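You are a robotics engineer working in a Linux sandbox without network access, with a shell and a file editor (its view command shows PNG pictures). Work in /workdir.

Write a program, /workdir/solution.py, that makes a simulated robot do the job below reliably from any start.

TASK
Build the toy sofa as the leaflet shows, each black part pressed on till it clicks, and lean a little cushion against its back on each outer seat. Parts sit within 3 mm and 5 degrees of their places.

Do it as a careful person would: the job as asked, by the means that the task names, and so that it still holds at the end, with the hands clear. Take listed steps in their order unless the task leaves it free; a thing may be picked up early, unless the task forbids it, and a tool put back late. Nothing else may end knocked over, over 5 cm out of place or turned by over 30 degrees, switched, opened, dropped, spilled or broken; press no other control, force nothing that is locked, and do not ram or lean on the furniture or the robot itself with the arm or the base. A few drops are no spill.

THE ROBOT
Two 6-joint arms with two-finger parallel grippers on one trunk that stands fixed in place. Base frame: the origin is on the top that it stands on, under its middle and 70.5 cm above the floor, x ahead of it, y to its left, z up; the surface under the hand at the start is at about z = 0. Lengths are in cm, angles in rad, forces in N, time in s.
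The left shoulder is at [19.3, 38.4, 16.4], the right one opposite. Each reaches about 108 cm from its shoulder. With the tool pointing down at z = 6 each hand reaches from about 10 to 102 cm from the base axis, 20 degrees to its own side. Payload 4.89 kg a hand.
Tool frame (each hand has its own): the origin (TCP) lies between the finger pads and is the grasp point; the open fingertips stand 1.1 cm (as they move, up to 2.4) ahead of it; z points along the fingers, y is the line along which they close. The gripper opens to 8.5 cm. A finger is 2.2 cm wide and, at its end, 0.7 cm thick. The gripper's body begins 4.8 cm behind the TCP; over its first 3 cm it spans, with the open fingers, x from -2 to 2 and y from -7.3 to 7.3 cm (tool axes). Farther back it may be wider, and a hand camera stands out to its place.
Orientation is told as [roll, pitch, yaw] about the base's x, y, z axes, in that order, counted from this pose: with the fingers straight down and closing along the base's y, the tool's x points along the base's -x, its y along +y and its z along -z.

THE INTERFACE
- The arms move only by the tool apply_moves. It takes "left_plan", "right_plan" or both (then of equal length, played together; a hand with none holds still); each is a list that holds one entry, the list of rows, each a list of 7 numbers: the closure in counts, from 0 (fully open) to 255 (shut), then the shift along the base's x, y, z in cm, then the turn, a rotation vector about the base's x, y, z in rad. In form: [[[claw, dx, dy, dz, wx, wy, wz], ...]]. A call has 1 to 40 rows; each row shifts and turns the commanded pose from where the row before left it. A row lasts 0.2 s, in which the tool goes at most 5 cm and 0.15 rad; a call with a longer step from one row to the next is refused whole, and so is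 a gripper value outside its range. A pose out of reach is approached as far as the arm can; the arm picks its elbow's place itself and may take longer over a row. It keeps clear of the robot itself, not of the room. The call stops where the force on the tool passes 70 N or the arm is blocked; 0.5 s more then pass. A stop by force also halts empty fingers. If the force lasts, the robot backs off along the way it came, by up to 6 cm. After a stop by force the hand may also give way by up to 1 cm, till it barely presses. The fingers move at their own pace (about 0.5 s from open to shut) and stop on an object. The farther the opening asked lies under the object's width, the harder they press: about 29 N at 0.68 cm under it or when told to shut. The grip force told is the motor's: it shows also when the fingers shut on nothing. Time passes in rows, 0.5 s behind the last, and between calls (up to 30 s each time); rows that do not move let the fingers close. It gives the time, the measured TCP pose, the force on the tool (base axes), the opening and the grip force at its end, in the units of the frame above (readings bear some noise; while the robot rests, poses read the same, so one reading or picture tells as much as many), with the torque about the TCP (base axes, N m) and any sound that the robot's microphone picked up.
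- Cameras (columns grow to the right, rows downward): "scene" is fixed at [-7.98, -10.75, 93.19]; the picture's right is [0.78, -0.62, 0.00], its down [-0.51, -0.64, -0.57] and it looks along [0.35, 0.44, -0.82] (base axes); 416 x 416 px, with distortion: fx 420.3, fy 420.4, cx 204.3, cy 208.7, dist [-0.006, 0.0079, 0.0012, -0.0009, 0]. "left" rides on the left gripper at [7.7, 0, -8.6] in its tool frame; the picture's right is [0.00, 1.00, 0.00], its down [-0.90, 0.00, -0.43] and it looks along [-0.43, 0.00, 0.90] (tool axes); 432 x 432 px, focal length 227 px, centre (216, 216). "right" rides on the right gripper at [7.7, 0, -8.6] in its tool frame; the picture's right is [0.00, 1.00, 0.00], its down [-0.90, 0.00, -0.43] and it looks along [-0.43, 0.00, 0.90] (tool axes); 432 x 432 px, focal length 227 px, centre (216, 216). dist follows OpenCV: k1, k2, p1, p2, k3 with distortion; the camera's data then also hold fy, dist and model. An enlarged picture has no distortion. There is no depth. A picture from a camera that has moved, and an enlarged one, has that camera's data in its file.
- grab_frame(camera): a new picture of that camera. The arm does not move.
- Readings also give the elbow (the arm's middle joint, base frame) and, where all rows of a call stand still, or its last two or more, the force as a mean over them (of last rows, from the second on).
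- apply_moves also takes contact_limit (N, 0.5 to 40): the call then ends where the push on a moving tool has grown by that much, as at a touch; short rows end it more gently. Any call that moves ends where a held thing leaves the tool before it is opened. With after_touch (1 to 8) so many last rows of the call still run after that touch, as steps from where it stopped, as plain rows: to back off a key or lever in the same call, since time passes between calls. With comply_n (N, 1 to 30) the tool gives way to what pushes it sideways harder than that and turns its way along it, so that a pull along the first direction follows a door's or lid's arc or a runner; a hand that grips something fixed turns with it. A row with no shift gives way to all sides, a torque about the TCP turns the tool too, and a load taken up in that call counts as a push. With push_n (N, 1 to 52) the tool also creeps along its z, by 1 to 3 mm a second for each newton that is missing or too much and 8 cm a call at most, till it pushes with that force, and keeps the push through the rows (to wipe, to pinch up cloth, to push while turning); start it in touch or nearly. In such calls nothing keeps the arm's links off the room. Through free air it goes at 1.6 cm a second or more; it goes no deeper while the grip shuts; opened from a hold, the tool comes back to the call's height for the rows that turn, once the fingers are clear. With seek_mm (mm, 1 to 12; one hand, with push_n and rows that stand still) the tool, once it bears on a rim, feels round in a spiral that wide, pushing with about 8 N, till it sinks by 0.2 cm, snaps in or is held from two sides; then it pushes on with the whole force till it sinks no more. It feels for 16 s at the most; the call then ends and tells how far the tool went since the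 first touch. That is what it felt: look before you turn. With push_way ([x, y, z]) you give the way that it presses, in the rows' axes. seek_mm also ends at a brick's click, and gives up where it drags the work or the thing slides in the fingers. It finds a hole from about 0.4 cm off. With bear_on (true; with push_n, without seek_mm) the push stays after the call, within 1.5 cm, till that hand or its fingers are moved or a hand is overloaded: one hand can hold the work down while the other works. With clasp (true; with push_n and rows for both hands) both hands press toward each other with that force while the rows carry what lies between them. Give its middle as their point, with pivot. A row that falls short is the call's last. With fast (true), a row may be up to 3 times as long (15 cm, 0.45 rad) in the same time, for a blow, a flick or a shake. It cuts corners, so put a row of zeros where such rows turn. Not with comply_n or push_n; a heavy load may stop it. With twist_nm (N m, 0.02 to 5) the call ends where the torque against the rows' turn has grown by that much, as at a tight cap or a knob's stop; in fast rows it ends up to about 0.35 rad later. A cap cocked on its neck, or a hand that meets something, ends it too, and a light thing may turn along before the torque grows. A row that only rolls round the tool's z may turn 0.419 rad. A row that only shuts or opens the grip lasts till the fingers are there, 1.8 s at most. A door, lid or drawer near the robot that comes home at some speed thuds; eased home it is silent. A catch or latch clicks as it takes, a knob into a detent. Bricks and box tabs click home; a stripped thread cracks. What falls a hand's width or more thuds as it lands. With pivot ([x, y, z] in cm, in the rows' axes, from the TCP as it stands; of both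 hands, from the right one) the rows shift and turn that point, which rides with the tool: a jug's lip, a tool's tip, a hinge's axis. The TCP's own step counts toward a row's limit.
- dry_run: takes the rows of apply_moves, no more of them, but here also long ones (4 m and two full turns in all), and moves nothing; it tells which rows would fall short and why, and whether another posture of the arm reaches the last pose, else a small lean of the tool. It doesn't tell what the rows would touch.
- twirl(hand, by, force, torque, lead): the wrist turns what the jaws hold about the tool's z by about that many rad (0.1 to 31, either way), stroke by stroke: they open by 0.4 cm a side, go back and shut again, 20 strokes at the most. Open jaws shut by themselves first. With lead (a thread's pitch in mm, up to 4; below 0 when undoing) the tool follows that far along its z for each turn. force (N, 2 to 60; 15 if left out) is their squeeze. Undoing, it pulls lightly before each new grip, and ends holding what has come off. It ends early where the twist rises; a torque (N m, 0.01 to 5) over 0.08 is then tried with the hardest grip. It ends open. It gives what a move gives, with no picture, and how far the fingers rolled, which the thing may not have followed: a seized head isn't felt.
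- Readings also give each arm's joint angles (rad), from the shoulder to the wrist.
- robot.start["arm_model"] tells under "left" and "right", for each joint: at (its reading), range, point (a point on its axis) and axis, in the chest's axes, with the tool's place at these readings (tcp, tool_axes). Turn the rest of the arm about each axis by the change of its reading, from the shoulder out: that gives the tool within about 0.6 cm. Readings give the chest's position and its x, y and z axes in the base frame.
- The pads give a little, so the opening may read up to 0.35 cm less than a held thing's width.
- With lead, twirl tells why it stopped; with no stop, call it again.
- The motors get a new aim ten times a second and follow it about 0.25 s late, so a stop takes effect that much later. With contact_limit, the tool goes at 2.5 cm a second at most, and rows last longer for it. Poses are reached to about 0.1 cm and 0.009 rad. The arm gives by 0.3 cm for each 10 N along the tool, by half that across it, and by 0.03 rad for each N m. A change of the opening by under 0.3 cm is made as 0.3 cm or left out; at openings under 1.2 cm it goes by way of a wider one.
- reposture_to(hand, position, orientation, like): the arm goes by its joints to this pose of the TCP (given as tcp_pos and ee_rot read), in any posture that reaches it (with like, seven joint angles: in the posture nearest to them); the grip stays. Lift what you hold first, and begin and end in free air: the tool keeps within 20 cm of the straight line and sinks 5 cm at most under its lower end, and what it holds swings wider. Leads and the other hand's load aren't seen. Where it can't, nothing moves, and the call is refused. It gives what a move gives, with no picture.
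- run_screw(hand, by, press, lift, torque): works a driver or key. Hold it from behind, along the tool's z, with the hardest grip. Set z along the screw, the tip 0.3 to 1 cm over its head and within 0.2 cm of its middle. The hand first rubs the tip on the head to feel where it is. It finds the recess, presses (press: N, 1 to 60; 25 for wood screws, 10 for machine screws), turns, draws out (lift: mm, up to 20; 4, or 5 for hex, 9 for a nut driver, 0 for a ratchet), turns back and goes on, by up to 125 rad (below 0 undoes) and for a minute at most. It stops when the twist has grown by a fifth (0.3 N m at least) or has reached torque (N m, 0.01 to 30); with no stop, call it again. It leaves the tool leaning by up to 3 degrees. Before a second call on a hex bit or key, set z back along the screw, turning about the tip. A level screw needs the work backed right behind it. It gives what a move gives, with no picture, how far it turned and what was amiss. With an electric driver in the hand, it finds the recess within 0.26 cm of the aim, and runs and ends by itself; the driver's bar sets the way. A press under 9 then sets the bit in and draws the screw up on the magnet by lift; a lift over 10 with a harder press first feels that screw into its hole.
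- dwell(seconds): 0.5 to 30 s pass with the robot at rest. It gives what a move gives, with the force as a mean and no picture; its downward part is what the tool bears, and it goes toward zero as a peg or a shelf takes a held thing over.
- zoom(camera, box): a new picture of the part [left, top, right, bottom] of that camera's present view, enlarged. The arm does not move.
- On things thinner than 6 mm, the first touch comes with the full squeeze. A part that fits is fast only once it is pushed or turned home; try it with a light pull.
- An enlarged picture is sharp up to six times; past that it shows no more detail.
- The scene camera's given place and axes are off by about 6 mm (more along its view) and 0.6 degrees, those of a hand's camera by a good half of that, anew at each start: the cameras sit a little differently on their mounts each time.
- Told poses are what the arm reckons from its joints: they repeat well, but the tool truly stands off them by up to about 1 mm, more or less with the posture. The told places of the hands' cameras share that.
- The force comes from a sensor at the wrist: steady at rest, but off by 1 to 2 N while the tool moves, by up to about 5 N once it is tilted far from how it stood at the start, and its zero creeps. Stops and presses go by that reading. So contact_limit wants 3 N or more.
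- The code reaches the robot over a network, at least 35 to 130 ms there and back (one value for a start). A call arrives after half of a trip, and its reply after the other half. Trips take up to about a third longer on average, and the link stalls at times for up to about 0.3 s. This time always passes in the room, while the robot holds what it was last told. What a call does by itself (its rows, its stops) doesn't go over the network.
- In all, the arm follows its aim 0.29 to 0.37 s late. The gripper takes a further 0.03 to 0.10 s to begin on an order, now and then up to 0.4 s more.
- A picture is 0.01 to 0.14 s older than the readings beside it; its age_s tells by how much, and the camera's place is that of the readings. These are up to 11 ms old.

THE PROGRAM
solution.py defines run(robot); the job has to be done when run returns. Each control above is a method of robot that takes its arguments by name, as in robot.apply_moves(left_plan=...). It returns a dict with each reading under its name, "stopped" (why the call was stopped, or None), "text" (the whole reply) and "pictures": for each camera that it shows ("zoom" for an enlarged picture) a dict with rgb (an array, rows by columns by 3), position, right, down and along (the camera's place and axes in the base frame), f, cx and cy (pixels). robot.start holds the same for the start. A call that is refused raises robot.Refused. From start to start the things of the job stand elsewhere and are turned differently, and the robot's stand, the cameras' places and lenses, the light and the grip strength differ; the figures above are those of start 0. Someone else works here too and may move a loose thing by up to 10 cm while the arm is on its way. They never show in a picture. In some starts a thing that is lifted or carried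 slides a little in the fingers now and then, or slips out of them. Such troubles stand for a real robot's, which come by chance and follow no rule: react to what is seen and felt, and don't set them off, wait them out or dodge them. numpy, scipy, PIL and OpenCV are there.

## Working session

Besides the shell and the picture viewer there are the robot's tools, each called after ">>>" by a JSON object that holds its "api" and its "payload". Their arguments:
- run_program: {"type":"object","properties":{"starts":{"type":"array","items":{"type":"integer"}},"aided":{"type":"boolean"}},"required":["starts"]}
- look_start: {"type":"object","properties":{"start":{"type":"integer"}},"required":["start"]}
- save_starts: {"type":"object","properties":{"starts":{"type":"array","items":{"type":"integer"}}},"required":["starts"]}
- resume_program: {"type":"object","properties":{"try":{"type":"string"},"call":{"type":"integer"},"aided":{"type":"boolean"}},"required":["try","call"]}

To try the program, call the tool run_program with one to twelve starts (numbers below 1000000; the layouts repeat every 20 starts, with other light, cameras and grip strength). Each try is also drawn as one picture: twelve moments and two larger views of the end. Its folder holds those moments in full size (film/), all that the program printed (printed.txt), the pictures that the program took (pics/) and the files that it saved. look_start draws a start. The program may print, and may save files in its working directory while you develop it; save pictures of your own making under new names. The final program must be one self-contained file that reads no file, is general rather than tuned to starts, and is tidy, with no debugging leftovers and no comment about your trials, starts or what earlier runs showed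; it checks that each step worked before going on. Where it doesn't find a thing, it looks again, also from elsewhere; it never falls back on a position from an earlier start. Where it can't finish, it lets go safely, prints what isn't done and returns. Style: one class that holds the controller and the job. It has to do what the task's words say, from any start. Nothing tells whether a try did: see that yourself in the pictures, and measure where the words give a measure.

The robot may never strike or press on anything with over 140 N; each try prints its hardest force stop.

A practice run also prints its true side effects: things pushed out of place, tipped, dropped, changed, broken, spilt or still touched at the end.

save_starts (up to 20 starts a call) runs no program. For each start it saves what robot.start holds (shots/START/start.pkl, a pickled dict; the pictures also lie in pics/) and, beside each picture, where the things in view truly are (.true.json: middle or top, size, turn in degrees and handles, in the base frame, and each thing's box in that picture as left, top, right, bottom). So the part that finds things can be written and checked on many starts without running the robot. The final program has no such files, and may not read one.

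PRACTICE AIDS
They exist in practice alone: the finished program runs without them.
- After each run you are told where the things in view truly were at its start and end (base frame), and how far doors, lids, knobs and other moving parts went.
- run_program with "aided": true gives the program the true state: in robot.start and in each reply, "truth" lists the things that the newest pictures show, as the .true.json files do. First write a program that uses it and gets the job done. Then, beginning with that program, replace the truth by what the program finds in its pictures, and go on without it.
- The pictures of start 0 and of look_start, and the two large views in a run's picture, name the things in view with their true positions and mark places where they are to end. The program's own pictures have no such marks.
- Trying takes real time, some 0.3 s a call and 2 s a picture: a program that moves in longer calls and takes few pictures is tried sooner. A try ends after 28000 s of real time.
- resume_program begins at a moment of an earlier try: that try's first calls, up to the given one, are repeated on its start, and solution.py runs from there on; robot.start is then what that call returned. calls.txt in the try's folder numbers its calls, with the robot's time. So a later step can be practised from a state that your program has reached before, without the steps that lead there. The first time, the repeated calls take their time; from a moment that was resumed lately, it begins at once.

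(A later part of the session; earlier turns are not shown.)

>>> {"api": "run_program", "payload": {"starts": [44,63,61,64,65,66,68,69,70,71,74,87]}}

```text
start 44: the program ran to its end; ended at 529 s after 327 calls; force stops 0; side effects: none; picture: runs/032_start44/film.png
truly, at the start (base frame, cm): toy sofa frame middle [37.0, -1.6, 1.8], turned -151.0 degrees; toy cushion middle [47.1, -17.4, 2.8], turned -89.0 degrees; toy cushion middle [47.2, -24.8, 2.8], turned -89.0 degrees; toy sofa seat middle [23.1, -22.8, 1.5], turned -85.0 degrees; toy sofa seat middle [31.8, -19.9, 1.5], turned -88.0 degrees; toy sofa seat middle [40.5, -22.6, 1.5], turned -91.0 degrees; toy sofa arm middle [22.3, 29.5, 1.6], turned 178.0 degrees; toy sofa arm middle [26.7, 16.9, 2.8], turned -87.0 degrees; toy sofa back middle [33.2, 27.1, 4.2], turned -77.0 degrees; toy head roll middle [27.9, 24.1, 1.7], turned -5.0 degrees; grey plush raccoon middle [71.9, 27.6, 9.0]; toy sofa leaflet middle [65.2, -7.8, 13.3], turned -90.0 degrees; green and orange spiky ball middle [57.9, 31.9, 5.9], turned 11.0 degrees; red plush dog middle [71.7, 45.6, 10.3]; yellow stacking ring middle [50.0, -37.5, 6.1], turned -90.0 degrees; pink and blue spiky ball middle [53.5, 41.9, 5.9], turned 13.0 degrees
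truly, at the end (base frame, cm): toy sofa frame middle [36.9, -1.6, 1.8], turned -151.0 degrees; toy cushion middle [32.5, -5.6, 6.7], turned -151.0 degrees; toy cushion middle [42.7, 0.0, 6.7], turned -151.0 degrees; toy sofa seat middle [36.6, -1.1, 3.4], turned -61.0 degrees; toy sofa seat middle [31.5, -3.9, 3.4], turned -61.0 degrees; toy sofa seat middle [41.7, 1.7, 3.4], turned 28.0 degrees; toy sofa arm middle [45.1, 4.2, 4.7], turned 29.0 degrees; toy sofa arm middle [27.6, -5.4, 4.7], turned 29.0 degrees; toy sofa back middle [38.6, -4.7, 6.1], turned -151.0 degrees; toy head roll middle [38.6, -4.7, 10.2], turned 28.0 degrees
truly, parts that move: top grey drawer slides from 0 (shut) to 296 (open) mm: 0 at the start, 0 to 0 on the way, 0 at the end
The sofa is built.

start 63: the program ran to its end; ended at 665 s after 369 calls; force stops 0; side effects: none; picture: runs/032_start63/film.png
truly, at the start (base frame, cm): toy sofa frame middle [30.8, -0.3, 1.8], turned -90.0 degrees; toy cushion middle [43.4, -18.0, 2.8], turned -91.0 degrees; toy cushion middle [43.3, -25.4, 2.8], turned -91.0 degrees; toy sofa seat middle [20.6, -24.9, 1.5], turned 91.0 degrees; toy sofa seat middle [27.9, -20.1, 1.5], turned -90.0 degrees; toy sofa seat middle [37.3, -24.9, 1.5], turned -80.0 degrees; toy sofa arm middle [16.0, 9.9, 1.1], turned 178.0 degrees; toy sofa arm middle [4.7, 12.5, 1.1], turned -126.0 degrees; toy sofa back middle [29.1, 31.0, 4.2], turned -93.0 degrees; toy head roll middle [21.4, 26.6, 1.7], turned 178.0 degrees; grey plush raccoon middle [66.9, 27.6, 9.0]; green and orange spiky ball middle [52.9, 31.9, 5.9], turned 11.0 degrees; toy sofa leaflet middle [61.5, -6.2, 13.3], turned -88.0 degrees; teal fish ball middle [42.8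, 33.4, 5.2], turned -90.0 degrees; yellow stacking ring middle [45.0, -37.5, 6.1], turned -90.0 degrees; clear scalloped dish middle [48.1, 35.8, 1.5], turned -90.0 degrees
truly, at the end (base frame, cm): toy sofa frame middle [31.5, -0.4, 1.8], turned -90.0 degrees; toy cushion middle [32.9, -5.9, 6.7], turned -90.0 degrees; toy cushion middle [33.0, 5.5, 6.7], turned -90.0 degrees; toy sofa seat middle [30.9, 5.4, 3.4], turned 0.0 degrees; toy sofa seat middle [30.8, -6.2, 3.4], turned 0.0 degrees; toy sofa seat middle [30.9, -0.4, 3.4], turned 90.0 degrees; toy sofa arm middle [30.3, -10.3, 4.7], turned -90.0 degrees; toy sofa arm middle [30.5, 9.6, 4.7], turned 90.0 degrees; toy sofa back middle [35.0, -0.4, 6.1], turned 90.0 degrees; toy head roll middle [35.0, -0.4, 10.2], turned 90.0 degrees
The sofa is built.

start 61: the program ran to its end; ended at 553 s after 318 calls; force stops 0; side effects: none; picture: runs/032_start61/film.png
truly, at the start (base frame, cm): toy sofa frame middle [24.3, -1.2, 1.8], turned -135.0 degrees; toy cushion middle [42.5, -18.5, 2.8], turned -90.0 degrees; toy cushion middle [42.5, -25.9, 2.8], turned -90.0 degrees; toy sofa seat middle [18.4, -23.6, 1.5], turned -86.0 degrees; toy sofa seat middle [27.1, -20.8, 1.5], turned -89.0 degrees; toy sofa seat middle [35.8, -23.6, 1.5], turned -92.0 degrees; toy sofa arm middle [23.0, 34.8, 1.6], turned 85.0 degrees; toy sofa arm middle [20.8, 20.3, 2.8], turned -99.0 degrees; toy sofa back middle [29.3, 28.9, 4.2], turned -89.0 degrees; toy head roll middle [20.4, 26.0, 1.7], turned 43.0 degrees; grey plush raccoon middle [66.9, 27.6, 9.0]; green and orange spiky ball middle [52.9, 31.9, 5.9], turned 11.0 degrees; toy sofa leaflet middle [59.0, -8.7, 13.3], turned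 -91.0 degrees; teal fish ball middle [42.8, 33.4, 5.2], turned -90.0 degrees; red plush dog middle [66.7, 45.6, 10.3]; pink and blue spiky ball middle [48.5, 41.9, 5.9], turned 13.0 degrees
truly, at the end (base frame, cm): toy sofa frame middle [24.2, -1.0, 1.8], turned -134.0 degrees; toy cushion middle [21.2, -6.2, 6.7], turned -134.0 degrees; toy cushion middle [29.3, 2.1, 6.7], turned -134.0 degrees; toy sofa seat middle [23.8, -0.6, 3.4], turned 136.0 degrees; toy sofa seat middle [27.8, 3.5, 3.4], turned -44.0 degrees; toy sofa seat middle [19.7, -4.8, 3.4], turned -135.0 degrees; toy sofa arm middle [16.5, -7.4, 4.7], turned 46.0 degrees; toy sofa arm middle [30.4, 6.9, 4.7], turned -134.0 degrees; toy sofa back middle [26.7, -3.5, 6.1], turned 46.0 degrees; toy head roll middle [26.7, -3.5, 10.2], turned -135.0 degrees
The sofa is built.

start 64: the program ran to its end; ended at 579 s after 345 calls; force stops 0; side effects: none; picture: runs/032_start64/film.png
truly, at the start (base frame, cm): toy sofa frame middle [37.0, -1.6, 1.8], turned -151.0 degrees; toy cushion middle [47.1, -17.4, 2.8], turned -89.0 degrees; toy cushion middle [47.2, -24.8, 2.8], turned -89.0 degrees; toy sofa seat middle [23.1, -22.8, 1.5], turned -85.0 degrees; toy sofa seat middle [31.8, -19.9, 1.5], turned -88.0 degrees; toy sofa seat middle [40.5, -22.6, 1.5], turned -91.0 degrees; toy sofa arm middle [22.3, 29.5, 1.6], turned 178.0 degrees; toy sofa arm middle [26.7, 16.9, 2.8], turned -87.0 degrees; toy sofa back middle [33.2, 27.1, 4.2], turned -77.0 degrees; toy head roll middle [27.9, 24.1, 1.7], turned -5.0 degrees; green and orange spiky ball middle [57.9, 31.9, 5.9], turned 11.0 degrees; grey plush raccoon middle [71.9, 27.6, 9.0]; teal fish ball middle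 [47.8, 33.4, 5.2], turned -90.0 degrees; yellow stacking ring middle [50.0, -37.5, 6.1], turned -90.0 degrees; pink and blue spiky ball middle [53.5, 41.9, 5.9], turned 13.0 degrees; orange stacking ring middle [50.0, -37.5, 4.3], turned -90.0 degrees
truly, at the end (base frame, cm): toy sofa frame middle [36.8, -1.7, 1.8], turned -151.0 degrees; toy cushion middle [32.4, -5.8, 6.7], turned -151.0 degrees; toy cushion middle [42.5, -0.3, 6.7], turned -151.0 degrees; toy sofa seat middle [36.5, -1.2, 3.4], turned -61.0 degrees; toy sofa seat middle [31.4, -4.0, 3.4], turned -151.0 degrees; toy sofa seat middle [41.6, 1.6, 3.4], turned -151.0 degrees; toy sofa arm middle [45.0, 4.0, 4.7], turned -151.0 degrees; toy sofa arm middle [27.6, -5.6, 4.7], turned 29.0 degrees; toy sofa back middle [38.5, -4.8, 6.1], turned -151.0 degrees; toy head roll middle [38.5, -4.8, 10.2], turned -151.0 degrees
truly, parts that move: left birch drawer slides from 0 (shut) to 304 (open) mm: 0 at the start, 0 to 0 on the way, 0 at the end; top grey drawer slides from 0 (shut) to 296 (open) mm: 0 at the start, 0 to 0 on the way, 0 at the end
Trying the left seat anew: the fingers did not close on the seat as planned.
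The sofa is built.

start 65: the program ran to its end; ended at 546 s after 315 calls; force stops 0; side effects: none; picture: runs/032_start65/film.png
truly, at the start (base frame, cm): toy sofa frame middle [31.8, 6.9, 1.8], turned -102.0 degrees; toy cushion middle [47.5, -13.5, 2.8], turned -90.0 degrees; toy cushion middle [47.5, -20.9, 2.8], turned -90.0 degrees; toy sofa seat middle [23.4, -18.6, 1.5], turned -86.0 degrees; toy sofa seat middle [32.1, -15.8, 1.5], turned -89.0 degrees; toy sofa seat middle [40.8, -18.6, 1.5], turned -92.0 degrees; toy sofa arm middle [24.8, 44.1, 1.6], turned 104.0 degrees; toy sofa arm middle [16.8, 15.4, 1.1], turned 77.0 degrees; toy sofa back middle [34.7, 34.5, 4.2], turned -88.0 degrees; toy head roll middle [27.6, 37.2, 1.7], turned -16.0 degrees; toy sofa leaflet middle [65.4, -3.4, 13.3], turned -86.0 degrees; pink and blue spiky ball middle [53.6, 46.9, 5.9], turned 13.0 degrees; teal fish ball middle [47.8, 38.4, 5.2], turned -90.0 degrees; green and orange spiky ball middle [57.9, 36.9, 5.9], turned 11.0 degrees; clear scalloped dish middle [53.1, 40.8, 1.5], turned -90.0 degrees; red plush dog middle [71.7, 50.6, 10.3]
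truly, at the end (base frame, cm): toy sofa frame middle [31.7, 6.9, 1.8], turned -102.0 degrees; toy cushion middle [31.9, 1.0, 6.7], turned -102.0 degrees; toy cushion middle [34.4, 12.3, 6.7], turned -102.0 degrees; toy sofa seat middle [31.2, 7.1, 3.4], turned -12.0 degrees; toy sofa seat middle [32.4, 12.7, 3.4], turned -102.0 degrees; toy sofa seat middle [29.9, 1.4, 3.4], turned 78.0 degrees; toy sofa arm middle [32.7, 16.9, 4.7], turned -102.0 degrees; toy sofa arm middle [28.6, -2.6, 4.7], turned 78.0 degrees; toy sofa back middle [35.2, 6.2, 6.1], turned -102.0 degrees; toy head roll middle [35.2, 6.2, 10.2], turned -102.0 degrees
The sofa is built.

start 66: the program ran to its end; ended at 577 s after 336 calls; force stops 0; side effects: none; picture: runs/032_start66/film.png
truly, at the start (base frame, cm): toy sofa frame middle [36.8, 2.7, 1.8], turned -35.0 degrees; toy cushion middle [47.5, -18.5, 2.8], turned -90.0 degrees; toy cushion middle [47.5, -25.9, 2.8], turned -90.0 degrees; toy sofa seat middle [23.8, -24.6, 1.5], turned -96.0 degrees; toy sofa seat middle [32.8, -18.8, 1.5], turned -11.0 degrees; toy sofa seat middle [40.8, -23.6, 1.5], turned -92.0 degrees; toy sofa arm middle [25.5, 37.5, 2.8], turned -80.0 degrees; toy sofa arm middle [24.9, 19.7, 1.6], turned 172.0 degrees; toy sofa back middle [34.5, 29.3, 4.2], turned -88.0 degrees; toy head roll middle [27.9, 31.5, 1.7], turned -65.0 degrees; toy sofa leaflet middle [62.4, -8.5, 13.3], turned -90.0 degrees; red plush dog middle [71.7, 45.6, 10.3]; green and orange spiky ball middle [57.9, 31.9, 5.9], turned 11.0 degrees; grey plush raccoon middle [71.9, 27.6, 9.0]; pink and blue spiky ball middle [53.5, 41.9, 5.9], turned 13.0 degrees; yellow stacking ring middle [50.0,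 -37.5, 6.1], turned -90.0 degrees
truly, at the end (base frame, cm): toy sofa frame middle [36.9, 2.8, 1.8], turned -35.0 degrees; toy cushion middle [32.8, 7.4, 6.7], turned -35.0 degrees; toy cushion middle [42.4, 0.6, 6.7], turned -35.0 degrees; toy sofa seat middle [36.5, 2.3, 3.4], turned -125.0 degrees; toy sofa seat middle [31.8, 5.6, 3.4], turned -35.0 degrees; toy sofa seat middle [41.3, -1.1, 3.4], turned -36.0 degrees; toy sofa arm middle [44.4, -3.9, 4.7], turned 145.0 degrees; toy sofa arm middle [28.1, 7.6, 4.7], turned 145.0 degrees; toy sofa back middle [38.9, 5.6, 6.1], turned -35.0 degrees; toy head roll middle [38.9, 5.6, 10.2], turned -35.0 degrees
truly, parts that move: left birch drawer slides from 0 (shut) to 304 (open) mm: 0 at the start, 0 to 0 on the way, 0 at the end; top grey drawer slides from 0 (shut) to 296 (open) mm: 0 at the start, 0 to 0 on the way, 0 at the end
Trying the right seat anew: the seat is no longer where it was.
The sofa is built.

start 68: the program ran to its end; ended at 654 s after 361 calls; force stops 0; side effects: none; picture: runs/032_start68/film.png
truly, at the start (base frame, cm): toy sofa frame middle [27.4, 0.4, 1.8], turned -162.0 degrees; toy cushion middle [42.5, -18.5, 2.8], turned -90.0 degrees; toy cushion middle [42.5, -25.9, 2.8], turned -90.0 degrees; toy sofa seat middle [18.4, -23.6, 1.5], turned -86.0 degrees; toy sofa seat middle [27.1, -20.8, 1.5], turned -89.0 degrees; toy sofa seat middle [35.8, -23.6, 1.5], turned -92.0 degrees; toy sofa arm middle [24.9, 38.4, 1.6], turned 157.0 degrees; toy sofa arm middle [-1.8, 12.4, 1.1], turned -19.0 degrees; toy sofa back middle [30.5, 29.5, 4.2], turned -87.0 degrees; toy head roll middle [21.5, 29.1, 1.7], turned -73.0 degrees; red plush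 dog middle [66.7, 45.6, 10.3]; grey plush raccoon middle [66.9, 27.6, 9.0]; toy sofa leaflet middle [60.8, -7.2, 13.3], turned -91.0 degrees; green and orange spiky ball middle [52.9, 31.9, 5.9], turned 11.0 degrees; pink and blue spiky ball middle [48.5, 41.9, 5.9], turned 13.0 degrees; clear scalloped dish middle [48.1, 35.8, 1.5], turned -90.0 degrees
truly, at the end (base frame, cm): toy sofa frame middle [27.3, 0.3, 1.8], turned -162.0 degrees; toy cushion middle [22.2, -2.8, 6.7], turned -162.0 degrees; toy cushion middle [33.2, 0.8, 6.7], turned -162.0 degrees; toy sofa seat middle [27.1, 0.9, 3.4], turned -73.0 degrees; toy sofa seat middle [21.6, -0.9, 3.4], turned -73.0 degrees; toy sofa seat middle [32.6, 2.7, 3.4], turned -162.0 degrees; toy sofa arm middle [36.4, 4.4, 4.7], turned -162.0 degrees; toy sofa arm middle [17.5, -1.7, 4.7], turned 18.0 degrees; toy sofa back middle [28.3, -3.0, 6.1], turned -162.0 degrees; toy head roll middle [28.3, -3.0, 10.2], turned 18.0 degrees
truly, parts that move: left birch drawer slides from 0 (shut) to 304 (open) mm: 0 at the start, 0 to 0 on the way, 0 at the end; top grey drawer slides from 0 (shut) to 296 (open) mm: 0 at the start, 0 to 0 on the way, 0 at the end
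The sofa is built.

start 69: the program ran to its end; ended at 616 s after 342 calls; force stops 0; side effects: none; picture: runs/032_start69/film.png
truly, at the start (base frame, cm): toy sofa frame middle [31.9, 5.8, 1.8], turned 88.0 degrees; toy cushion middle [47.0, -11.5, 2.8], turned -87.0 degrees; toy cushion middle [47.4, -18.9, 2.8], turned -87.0 degrees; toy sofa seat middle [23.6, -20.6, 1.5], turned 179.0 degrees; toy sofa seat middle [31.7, -14.7, 1.5], turned -86.0 degrees; toy sofa seat middle [40.6, -17.0, 1.5], turned -89.0 degrees; toy sofa arm middle [22.1, 42.0, 1.6], turned 32.0 degrees; toy sofa arm middle [25.1, 26.0, 1.6], turned -95.0 degrees; toy sofa back middle [34.0, 34.4, 4.2], turned -82.0 degrees; toy head roll middle [25.1, 33.1, 1.7], turned -68.0 degrees; red plush dog middle [71.7, 50.6, 10.3]; pink and blue spiky ball middle [53.5, 46.9, 5.9], turned 13.0 degrees; grey plush raccoon middle [71.9, 32.6, 9.0]; green and orange spiky ball middle [57.9, 36.9, 5.9], turned 11.0 degrees; toy sofa leaflet middle [64.9, -1.3, 13.3], turned -87.0 degrees; teal fish ball middle [47.8, 38.4, 5.2], turned -90.0 degrees
truly, at the end (base frame, cm): toy sofa frame middle [31.7, 5.8, 1.8], turned 89.0 degrees; toy cushion middle [30.4, 11.7, 6.7], turned 89.0 degrees; toy cushion middle [30.1, 0.0, 6.7], turned 88.0 degrees; toy sofa seat middle [32.3, 5.8, 3.4], turned 178.0 degrees; toy sofa seat middle [32.2, 0.0, 3.4], turned -91.0 degrees; toy sofa seat middle [32.5, 11.6, 3.4], turned 88.0 degrees; toy sofa arm middle [33.1, 15.7, 4.7], turned 88.0 degrees; toy sofa arm middle [32.6, -4.2, 4.7], turned -91.0 degrees; toy sofa back middle [28.2, 5.9, 6.1], turned -92.0 degrees; toy head roll middle [28.2, 5.9, 10.2], turned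 -91.0 degrees
The sofa is built.

start 70: the program ran to its end; ended at 614 s after 338 calls; force stops 0; side effects: none; picture: runs/032_start70/film.png
truly, at the start (base frame, cm): toy sofa frame middle [26.4, 3.0, 1.8], turned -169.0 degrees; toy cushion middle [42.3, -16.9, 2.8], turned -95.0 degrees; toy cushion middle [41.6, -24.2, 2.8], turned -95.0 degrees; toy sofa seat middle [17.8, -19.7, 1.5], turned -91.0 degrees; toy sofa seat middle [26.8, -17.7, 1.5], turned -94.0 degrees; toy sofa seat middle [35.2, -21.3, 1.5], turned -97.0 degrees; toy sofa arm middle [20.5, 19.7, 1.6], turned 32.0 degrees; toy sofa arm middle [12.5, 25.8, 2.3], turned 175.0 degrees; toy sofa back middle [28.0, 27.5, 4.2], turned -90.0 degrees; toy head roll middle [19.0, 27.5, 1.7], turned -76.0 degrees; toy sofa leaflet middle [58.4, -8.1, 13.3], turned -92.0 degrees; green and orange spiky ball middle [52.9, 31.9, 5.9], turned 11.0 degrees; yellow stacking ring middle [45.0, -37.5, 6.1], turned -90.0 degrees; grey plush raccoon middle [66.9, 27.6, 9.0]; orange stacking ring middle [45.0, -37.5, 4.3], turned -90.0 degrees; teal fish ball middle [42.8, 33.4, 5.2], turned -90.0 degrees
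truly, at the end (base frame, cm): toy sofa frame middle [26.4, 3.0, 1.8], turned -169.0 degrees; toy cushion middle [21.0, 0.5, 6.7], turned -169.0 degrees; toy cushion middle [32.3, 2.7, 6.7], turned -168.0 degrees; toy sofa seat middle [32.0, 4.7, 3.4], turned -169.0 degrees; toy sofa seat middle [26.3, 3.5, 3.4], turned -169.0 degrees; toy sofa seat middle [20.6, 2.4, 3.4], turned 11.0 degrees; toy sofa arm middle [36.0, 6.0, 4.7], turned -169.0 degrees; toy sofa arm middle [16.4, 2.1, 4.7], turned -169.0 degrees; toy sofa back middle [27.1, -0.5, 6.1], turned -169.0 degrees; toy head roll middle [27.1, -0.5, 10.2], turned 11.0 degrees
Trying the right seat anew: the seat is no longer where it was.
The sofa is built.

start 71: the program ran to its end; ended at 701 s after 398 calls; force stops 0; side effects: none; picture: runs/032_start71/film.png
truly, at the start (base frame, cm): toy sofa frame middle [35.4, 2.6, 1.8], turned -14.0 degrees; toy cushion middle [48.1, -13.4, 2.8], turned -94.0 degrees; toy cushion middle [47.6, -20.8, 2.8], turned -94.0 degrees; toy sofa seat middle [24.0, -19.0, 1.5], turned -162.0 degrees; toy sofa seat middle [32.5, -14.7, 1.5], turned -93.0 degrees; toy sofa seat middle [41.1, -19.5, 1.5], turned -156.0 degrees; toy sofa arm middle [28.0, 43.7, 1.6], turned 140.0 degrees; toy sofa arm middle [26.7, 15.0, 1.1], turned -86.0 degrees; toy sofa back middle [33.1, 36.1, 4.2], turned -96.0 degrees; toy head roll middle [25.7, 36.4, 1.7], turned -3.0 degrees; green and orange spiky ball middle [57.9, 36.9, 5.9], turned 11.0 degrees; toy sofa leaflet middle [64.0, -1.2, 13.3], turned -89.0 degrees; teal fish ball middle [47.8, 38.4, 5.2], turned -90.0 degrees; grey plush raccoon middle [71.9, 32.6, 9.0]; pink and blue spiky ball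 middle [53.5, 46.9, 5.9], turned 13.0 degrees; red plush dog middle [71.7, 50.6, 10.3]
truly, at the end (base frame, cm): toy sofa frame middle [35.4, 2.5, 1.8], turned -14.0 degrees; toy cushion middle [41.4, 2.4, 6.7], turned -14.0 degrees; toy cushion middle [30.1, 5.3, 6.7], turned -14.0 degrees; toy sofa seat middle [35.2, 1.9, 3.4], turned -104.0 degrees; toy sofa seat middle [40.9, 0.5, 3.4], turned -104.0 degrees; toy sofa seat middle [29.6, 3.3, 3.4], turned -104.0 degrees; toy sofa arm middle [44.8, -1.0, 4.7], turned 166.0 degrees; toy sofa arm middle [25.5, 3.8, 4.7], turned -14.0 degrees; toy sofa back middle [36.2, 5.9, 6.1], turned -14.0 degrees; toy head roll middle [36.2, 5.9, 10.2], turned 166.0 degrees
Trying the right seat anew: the left hand was stopped: stopped in row 6 (left hand): the held thing left the tool; the commanded pose is now the measured one.
Trying the right arm anew: the arm is no longer where it was.
The sofa is built.

start 74: the program ran to its end; ended at 617 s after 344 calls; force stops 0; side effects: none; picture: runs/032_start74/film.png
truly, at the start (base frame, cm): toy sofa frame middle [34.2, 42.4, 1.8], turned 0.0 degrees; toy cushion middle [48.7, 27.4, 2.8], turned -91.0 degrees; toy cushion middle [48.5, 20.0, 2.8], turned -91.0 degrees; toy sofa seat middle [24.5, 22.7, 1.5], turned -87.0 degrees; toy sofa seat middle [33.2, 25.4, 1.5], turned -90.0 degrees; toy sofa seat middle [41.9, 22.4, 1.5], turned -93.0 degrees; toy sofa arm middle [16.4, 78.5, 2.3], turned 0.0 degrees; toy sofa arm middle [18.9, 53.4, 1.1], turned -156.0 degrees; toy sofa back middle [33.4, 74.6, 4.2], turned 92.0 degrees; toy head roll middle [27.2, 72.7, 1.7], turned 137.0 degrees; yellow stacking ring middle [50.0, 7.5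, 6.1], turned -90.0 degrees; orange stacking ring middle [50.0, 7.5, 4.3], turned -90.0 degrees; shape sorter lid middle [46.3, -11.5, 8.9], turned to -0.0 degrees (shut 0.0, open 115.0); green stacking ring middle [36.5, 8.5, 0.9], turned -90.0 degrees; red stacking ring middle [50.0, 7.5, 2.5], turned -90.0 degrees; ring stacker middle [50.0, 7.5, 7.2], turned -90.0 degrees
truly, at the end (base frame, cm): toy sofa frame middle [34.5, 42.5, 1.8], turned -1.0 degrees; toy cushion middle [40.3, 43.7, 6.7], turned -2.0 degrees; toy cushion middle [28.8, 44.1, 6.7], turned -1.0 degrees; toy sofa seat middle [40.3, 41.7, 3.4], turned -1.0 degrees; toy sofa seat middle [28.7, 42.0, 3.4], turned -91.0 degrees; toy sofa seat middle [34.5, 41.9, 3.4], turned -92.0 degrees; toy sofa arm middle [24.5, 41.6, 4.7], turned -2.0 degrees; toy sofa arm middle [44.4, 41.1, 4.7], turned -1.0 degrees; toy sofa back middle [34.6, 46.0, 6.1], turned -1.0 degrees; toy head roll middle [34.6, 46.0, 10.2], turned 178.0 degrees
truly, parts that move: shape sorter lid turns from 0 (shut) to 115 (open) degrees: -0 at the start, -0 to -0 on the way, -0 at the end; left birch drawer slides from 0 (shut) to 304 (open) mm: 0 at the start, 0 to 0 on the way, 0 at the end; top grey drawer slides from 0 (shut) to 296 (open) mm: 0 at the start, 0 to 0 on the way, 0 at the end; middle grey drawer slides from 0 (shut) to 296 (open) mm: 0 at the start, 0 to 0 on the way, 0 at the end
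The sofa is built.

start 87: the program ran to its end; ended at 611 s after 341 calls; force stops 0; side effects: none; picture: runs/032_start87/film.png
truly, at the start (base frame, cm): toy sofa frame middle [32.1, 42.7, 1.8], turned 2.0 degrees; toy cushion middle [41.3, 24.8, 2.8], turned -85.0 degrees; toy cushion middle [42.0, 17.4, 2.8], turned -85.0 degrees; toy sofa seat middle [17.8, 17.5, 1.5], turned -81.0 degrees; toy sofa seat middle [26.2, 21.1, 1.5], turned -84.0 degrees; toy sofa seat middle [35.1, 19.1, 1.5], turned -87.0 degrees; toy sofa back middle [28.7, 72.6, 4.2], turned -87.0 degrees; toy head roll middle [22.2, 71.7, 1.7], turned 45.0 degrees; yellow stacking ring middle [45.0, 2.5, 6.1], turned -90.0 degrees; orange stacking ring middle [45.0, 2.5, 4.3], turned -90.0 degrees; red stacking ring middle [45.0, 2.5, 2.5], turned -90.0 degrees; ring stacker middle [45.0, 2.5, 7.2], turned -90.0 degrees; green stacking ring middle [31.5, 3.5, 0.9], turned -90.0 degrees; shape sorter lid middle [41.3, -16.5, 8.9], turned to -0.0 degrees (shut 0.0, open 115.0); toy sofa leaflet middle [60.5, 31.3, 13.3], turned -85.0 degrees; tray of sofa seats middle [29.2, 20.0, 0.8], turned -85.0 degrees
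truly, at the end (base frame, cm): toy sofa frame middle [32.0, 42.8, 1.8], turned 2.0 degrees; toy cushion middle [37.7, 44.4, 6.7], turned 2.0 degrees; toy cushion middle [26.2, 44.0, 6.7], turned 2.0 degrees; toy sofa seat middle [32.0, 42.2, 3.4], turned -88.0 degrees; toy sofa seat middle [37.8, 42.4, 3.4], turned 2.0 degrees; toy sofa seat middle [26.2, 42.0, 3.4], turned 2.0 degrees; toy sofa arm middle [22.0, 41.3, 4.7], turned 2.0 degrees; toy sofa arm middle [41.9, 42.0, 4.7], turned -178.0 degrees; toy sofa back middle [31.8, 46.3, 6.1], turned 2.0 degrees; toy head roll middle [31.8, 46.3, 10.2], turned 2.0 degrees
truly, parts that move: shape sorter lid turns from 0 (shut) to 115 (open) degrees: -0 at the start, -0 to -0 on the way, -0 at the end; left birch drawer slides from 0 (shut) to 304 (open) mm: 0 at the start, 0 to 0 on the way, 0 at the end
The sofa is built.
```

```bash
cd /workdir && grep -c '!!' runs/032_*/log.txt; cat build.py; python3 build.py final; wc -l solution.py; grep -n 'DBG\|RESUME\|self.log\|pickle\|open(' solution.py | head; awk 'length>120' solution.py | head
```

```text
runs/032_start44/log.txt:0
runs/032_start61/log.txt:0
runs/032_start63/log.txt:0
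runs/032_start64/log.txt:0
runs/032_start65/log.txt:0
runs/032_start66/log.txt:0
runs/032_start68/log.txt:0
runs/032_start69/log.txt:0
runs/032_start70/log.txt:0
runs/032_start71/log.txt:0
runs/032_start74/log.txt:0
runs/032_start87/log.txt:0
import sys,glob,re
src=''.join(open(f).read() for f in sorted(glob.glob('src/*.py')))
a=sys.argv[1:]
if a[:1]==['final']:
    src=''.join(l for l in src.splitlines(True) if '#DBG' not in l)
elif a:   # try-dir call [extra file]
    src+='RESUME = (%s, %r)\n'%(a[1],open(glob.glob(f'runs/{a[0]}/state_{a[1]}.pkl')[0],'rb').read())
    if a[2:]: src+=open(a[2]).read()
compile(src,'solution.py','exec'); open('solution.py','w').write(src); print(len(src.splitlines()),'lines')
1758 lines
1758 solution.py
```

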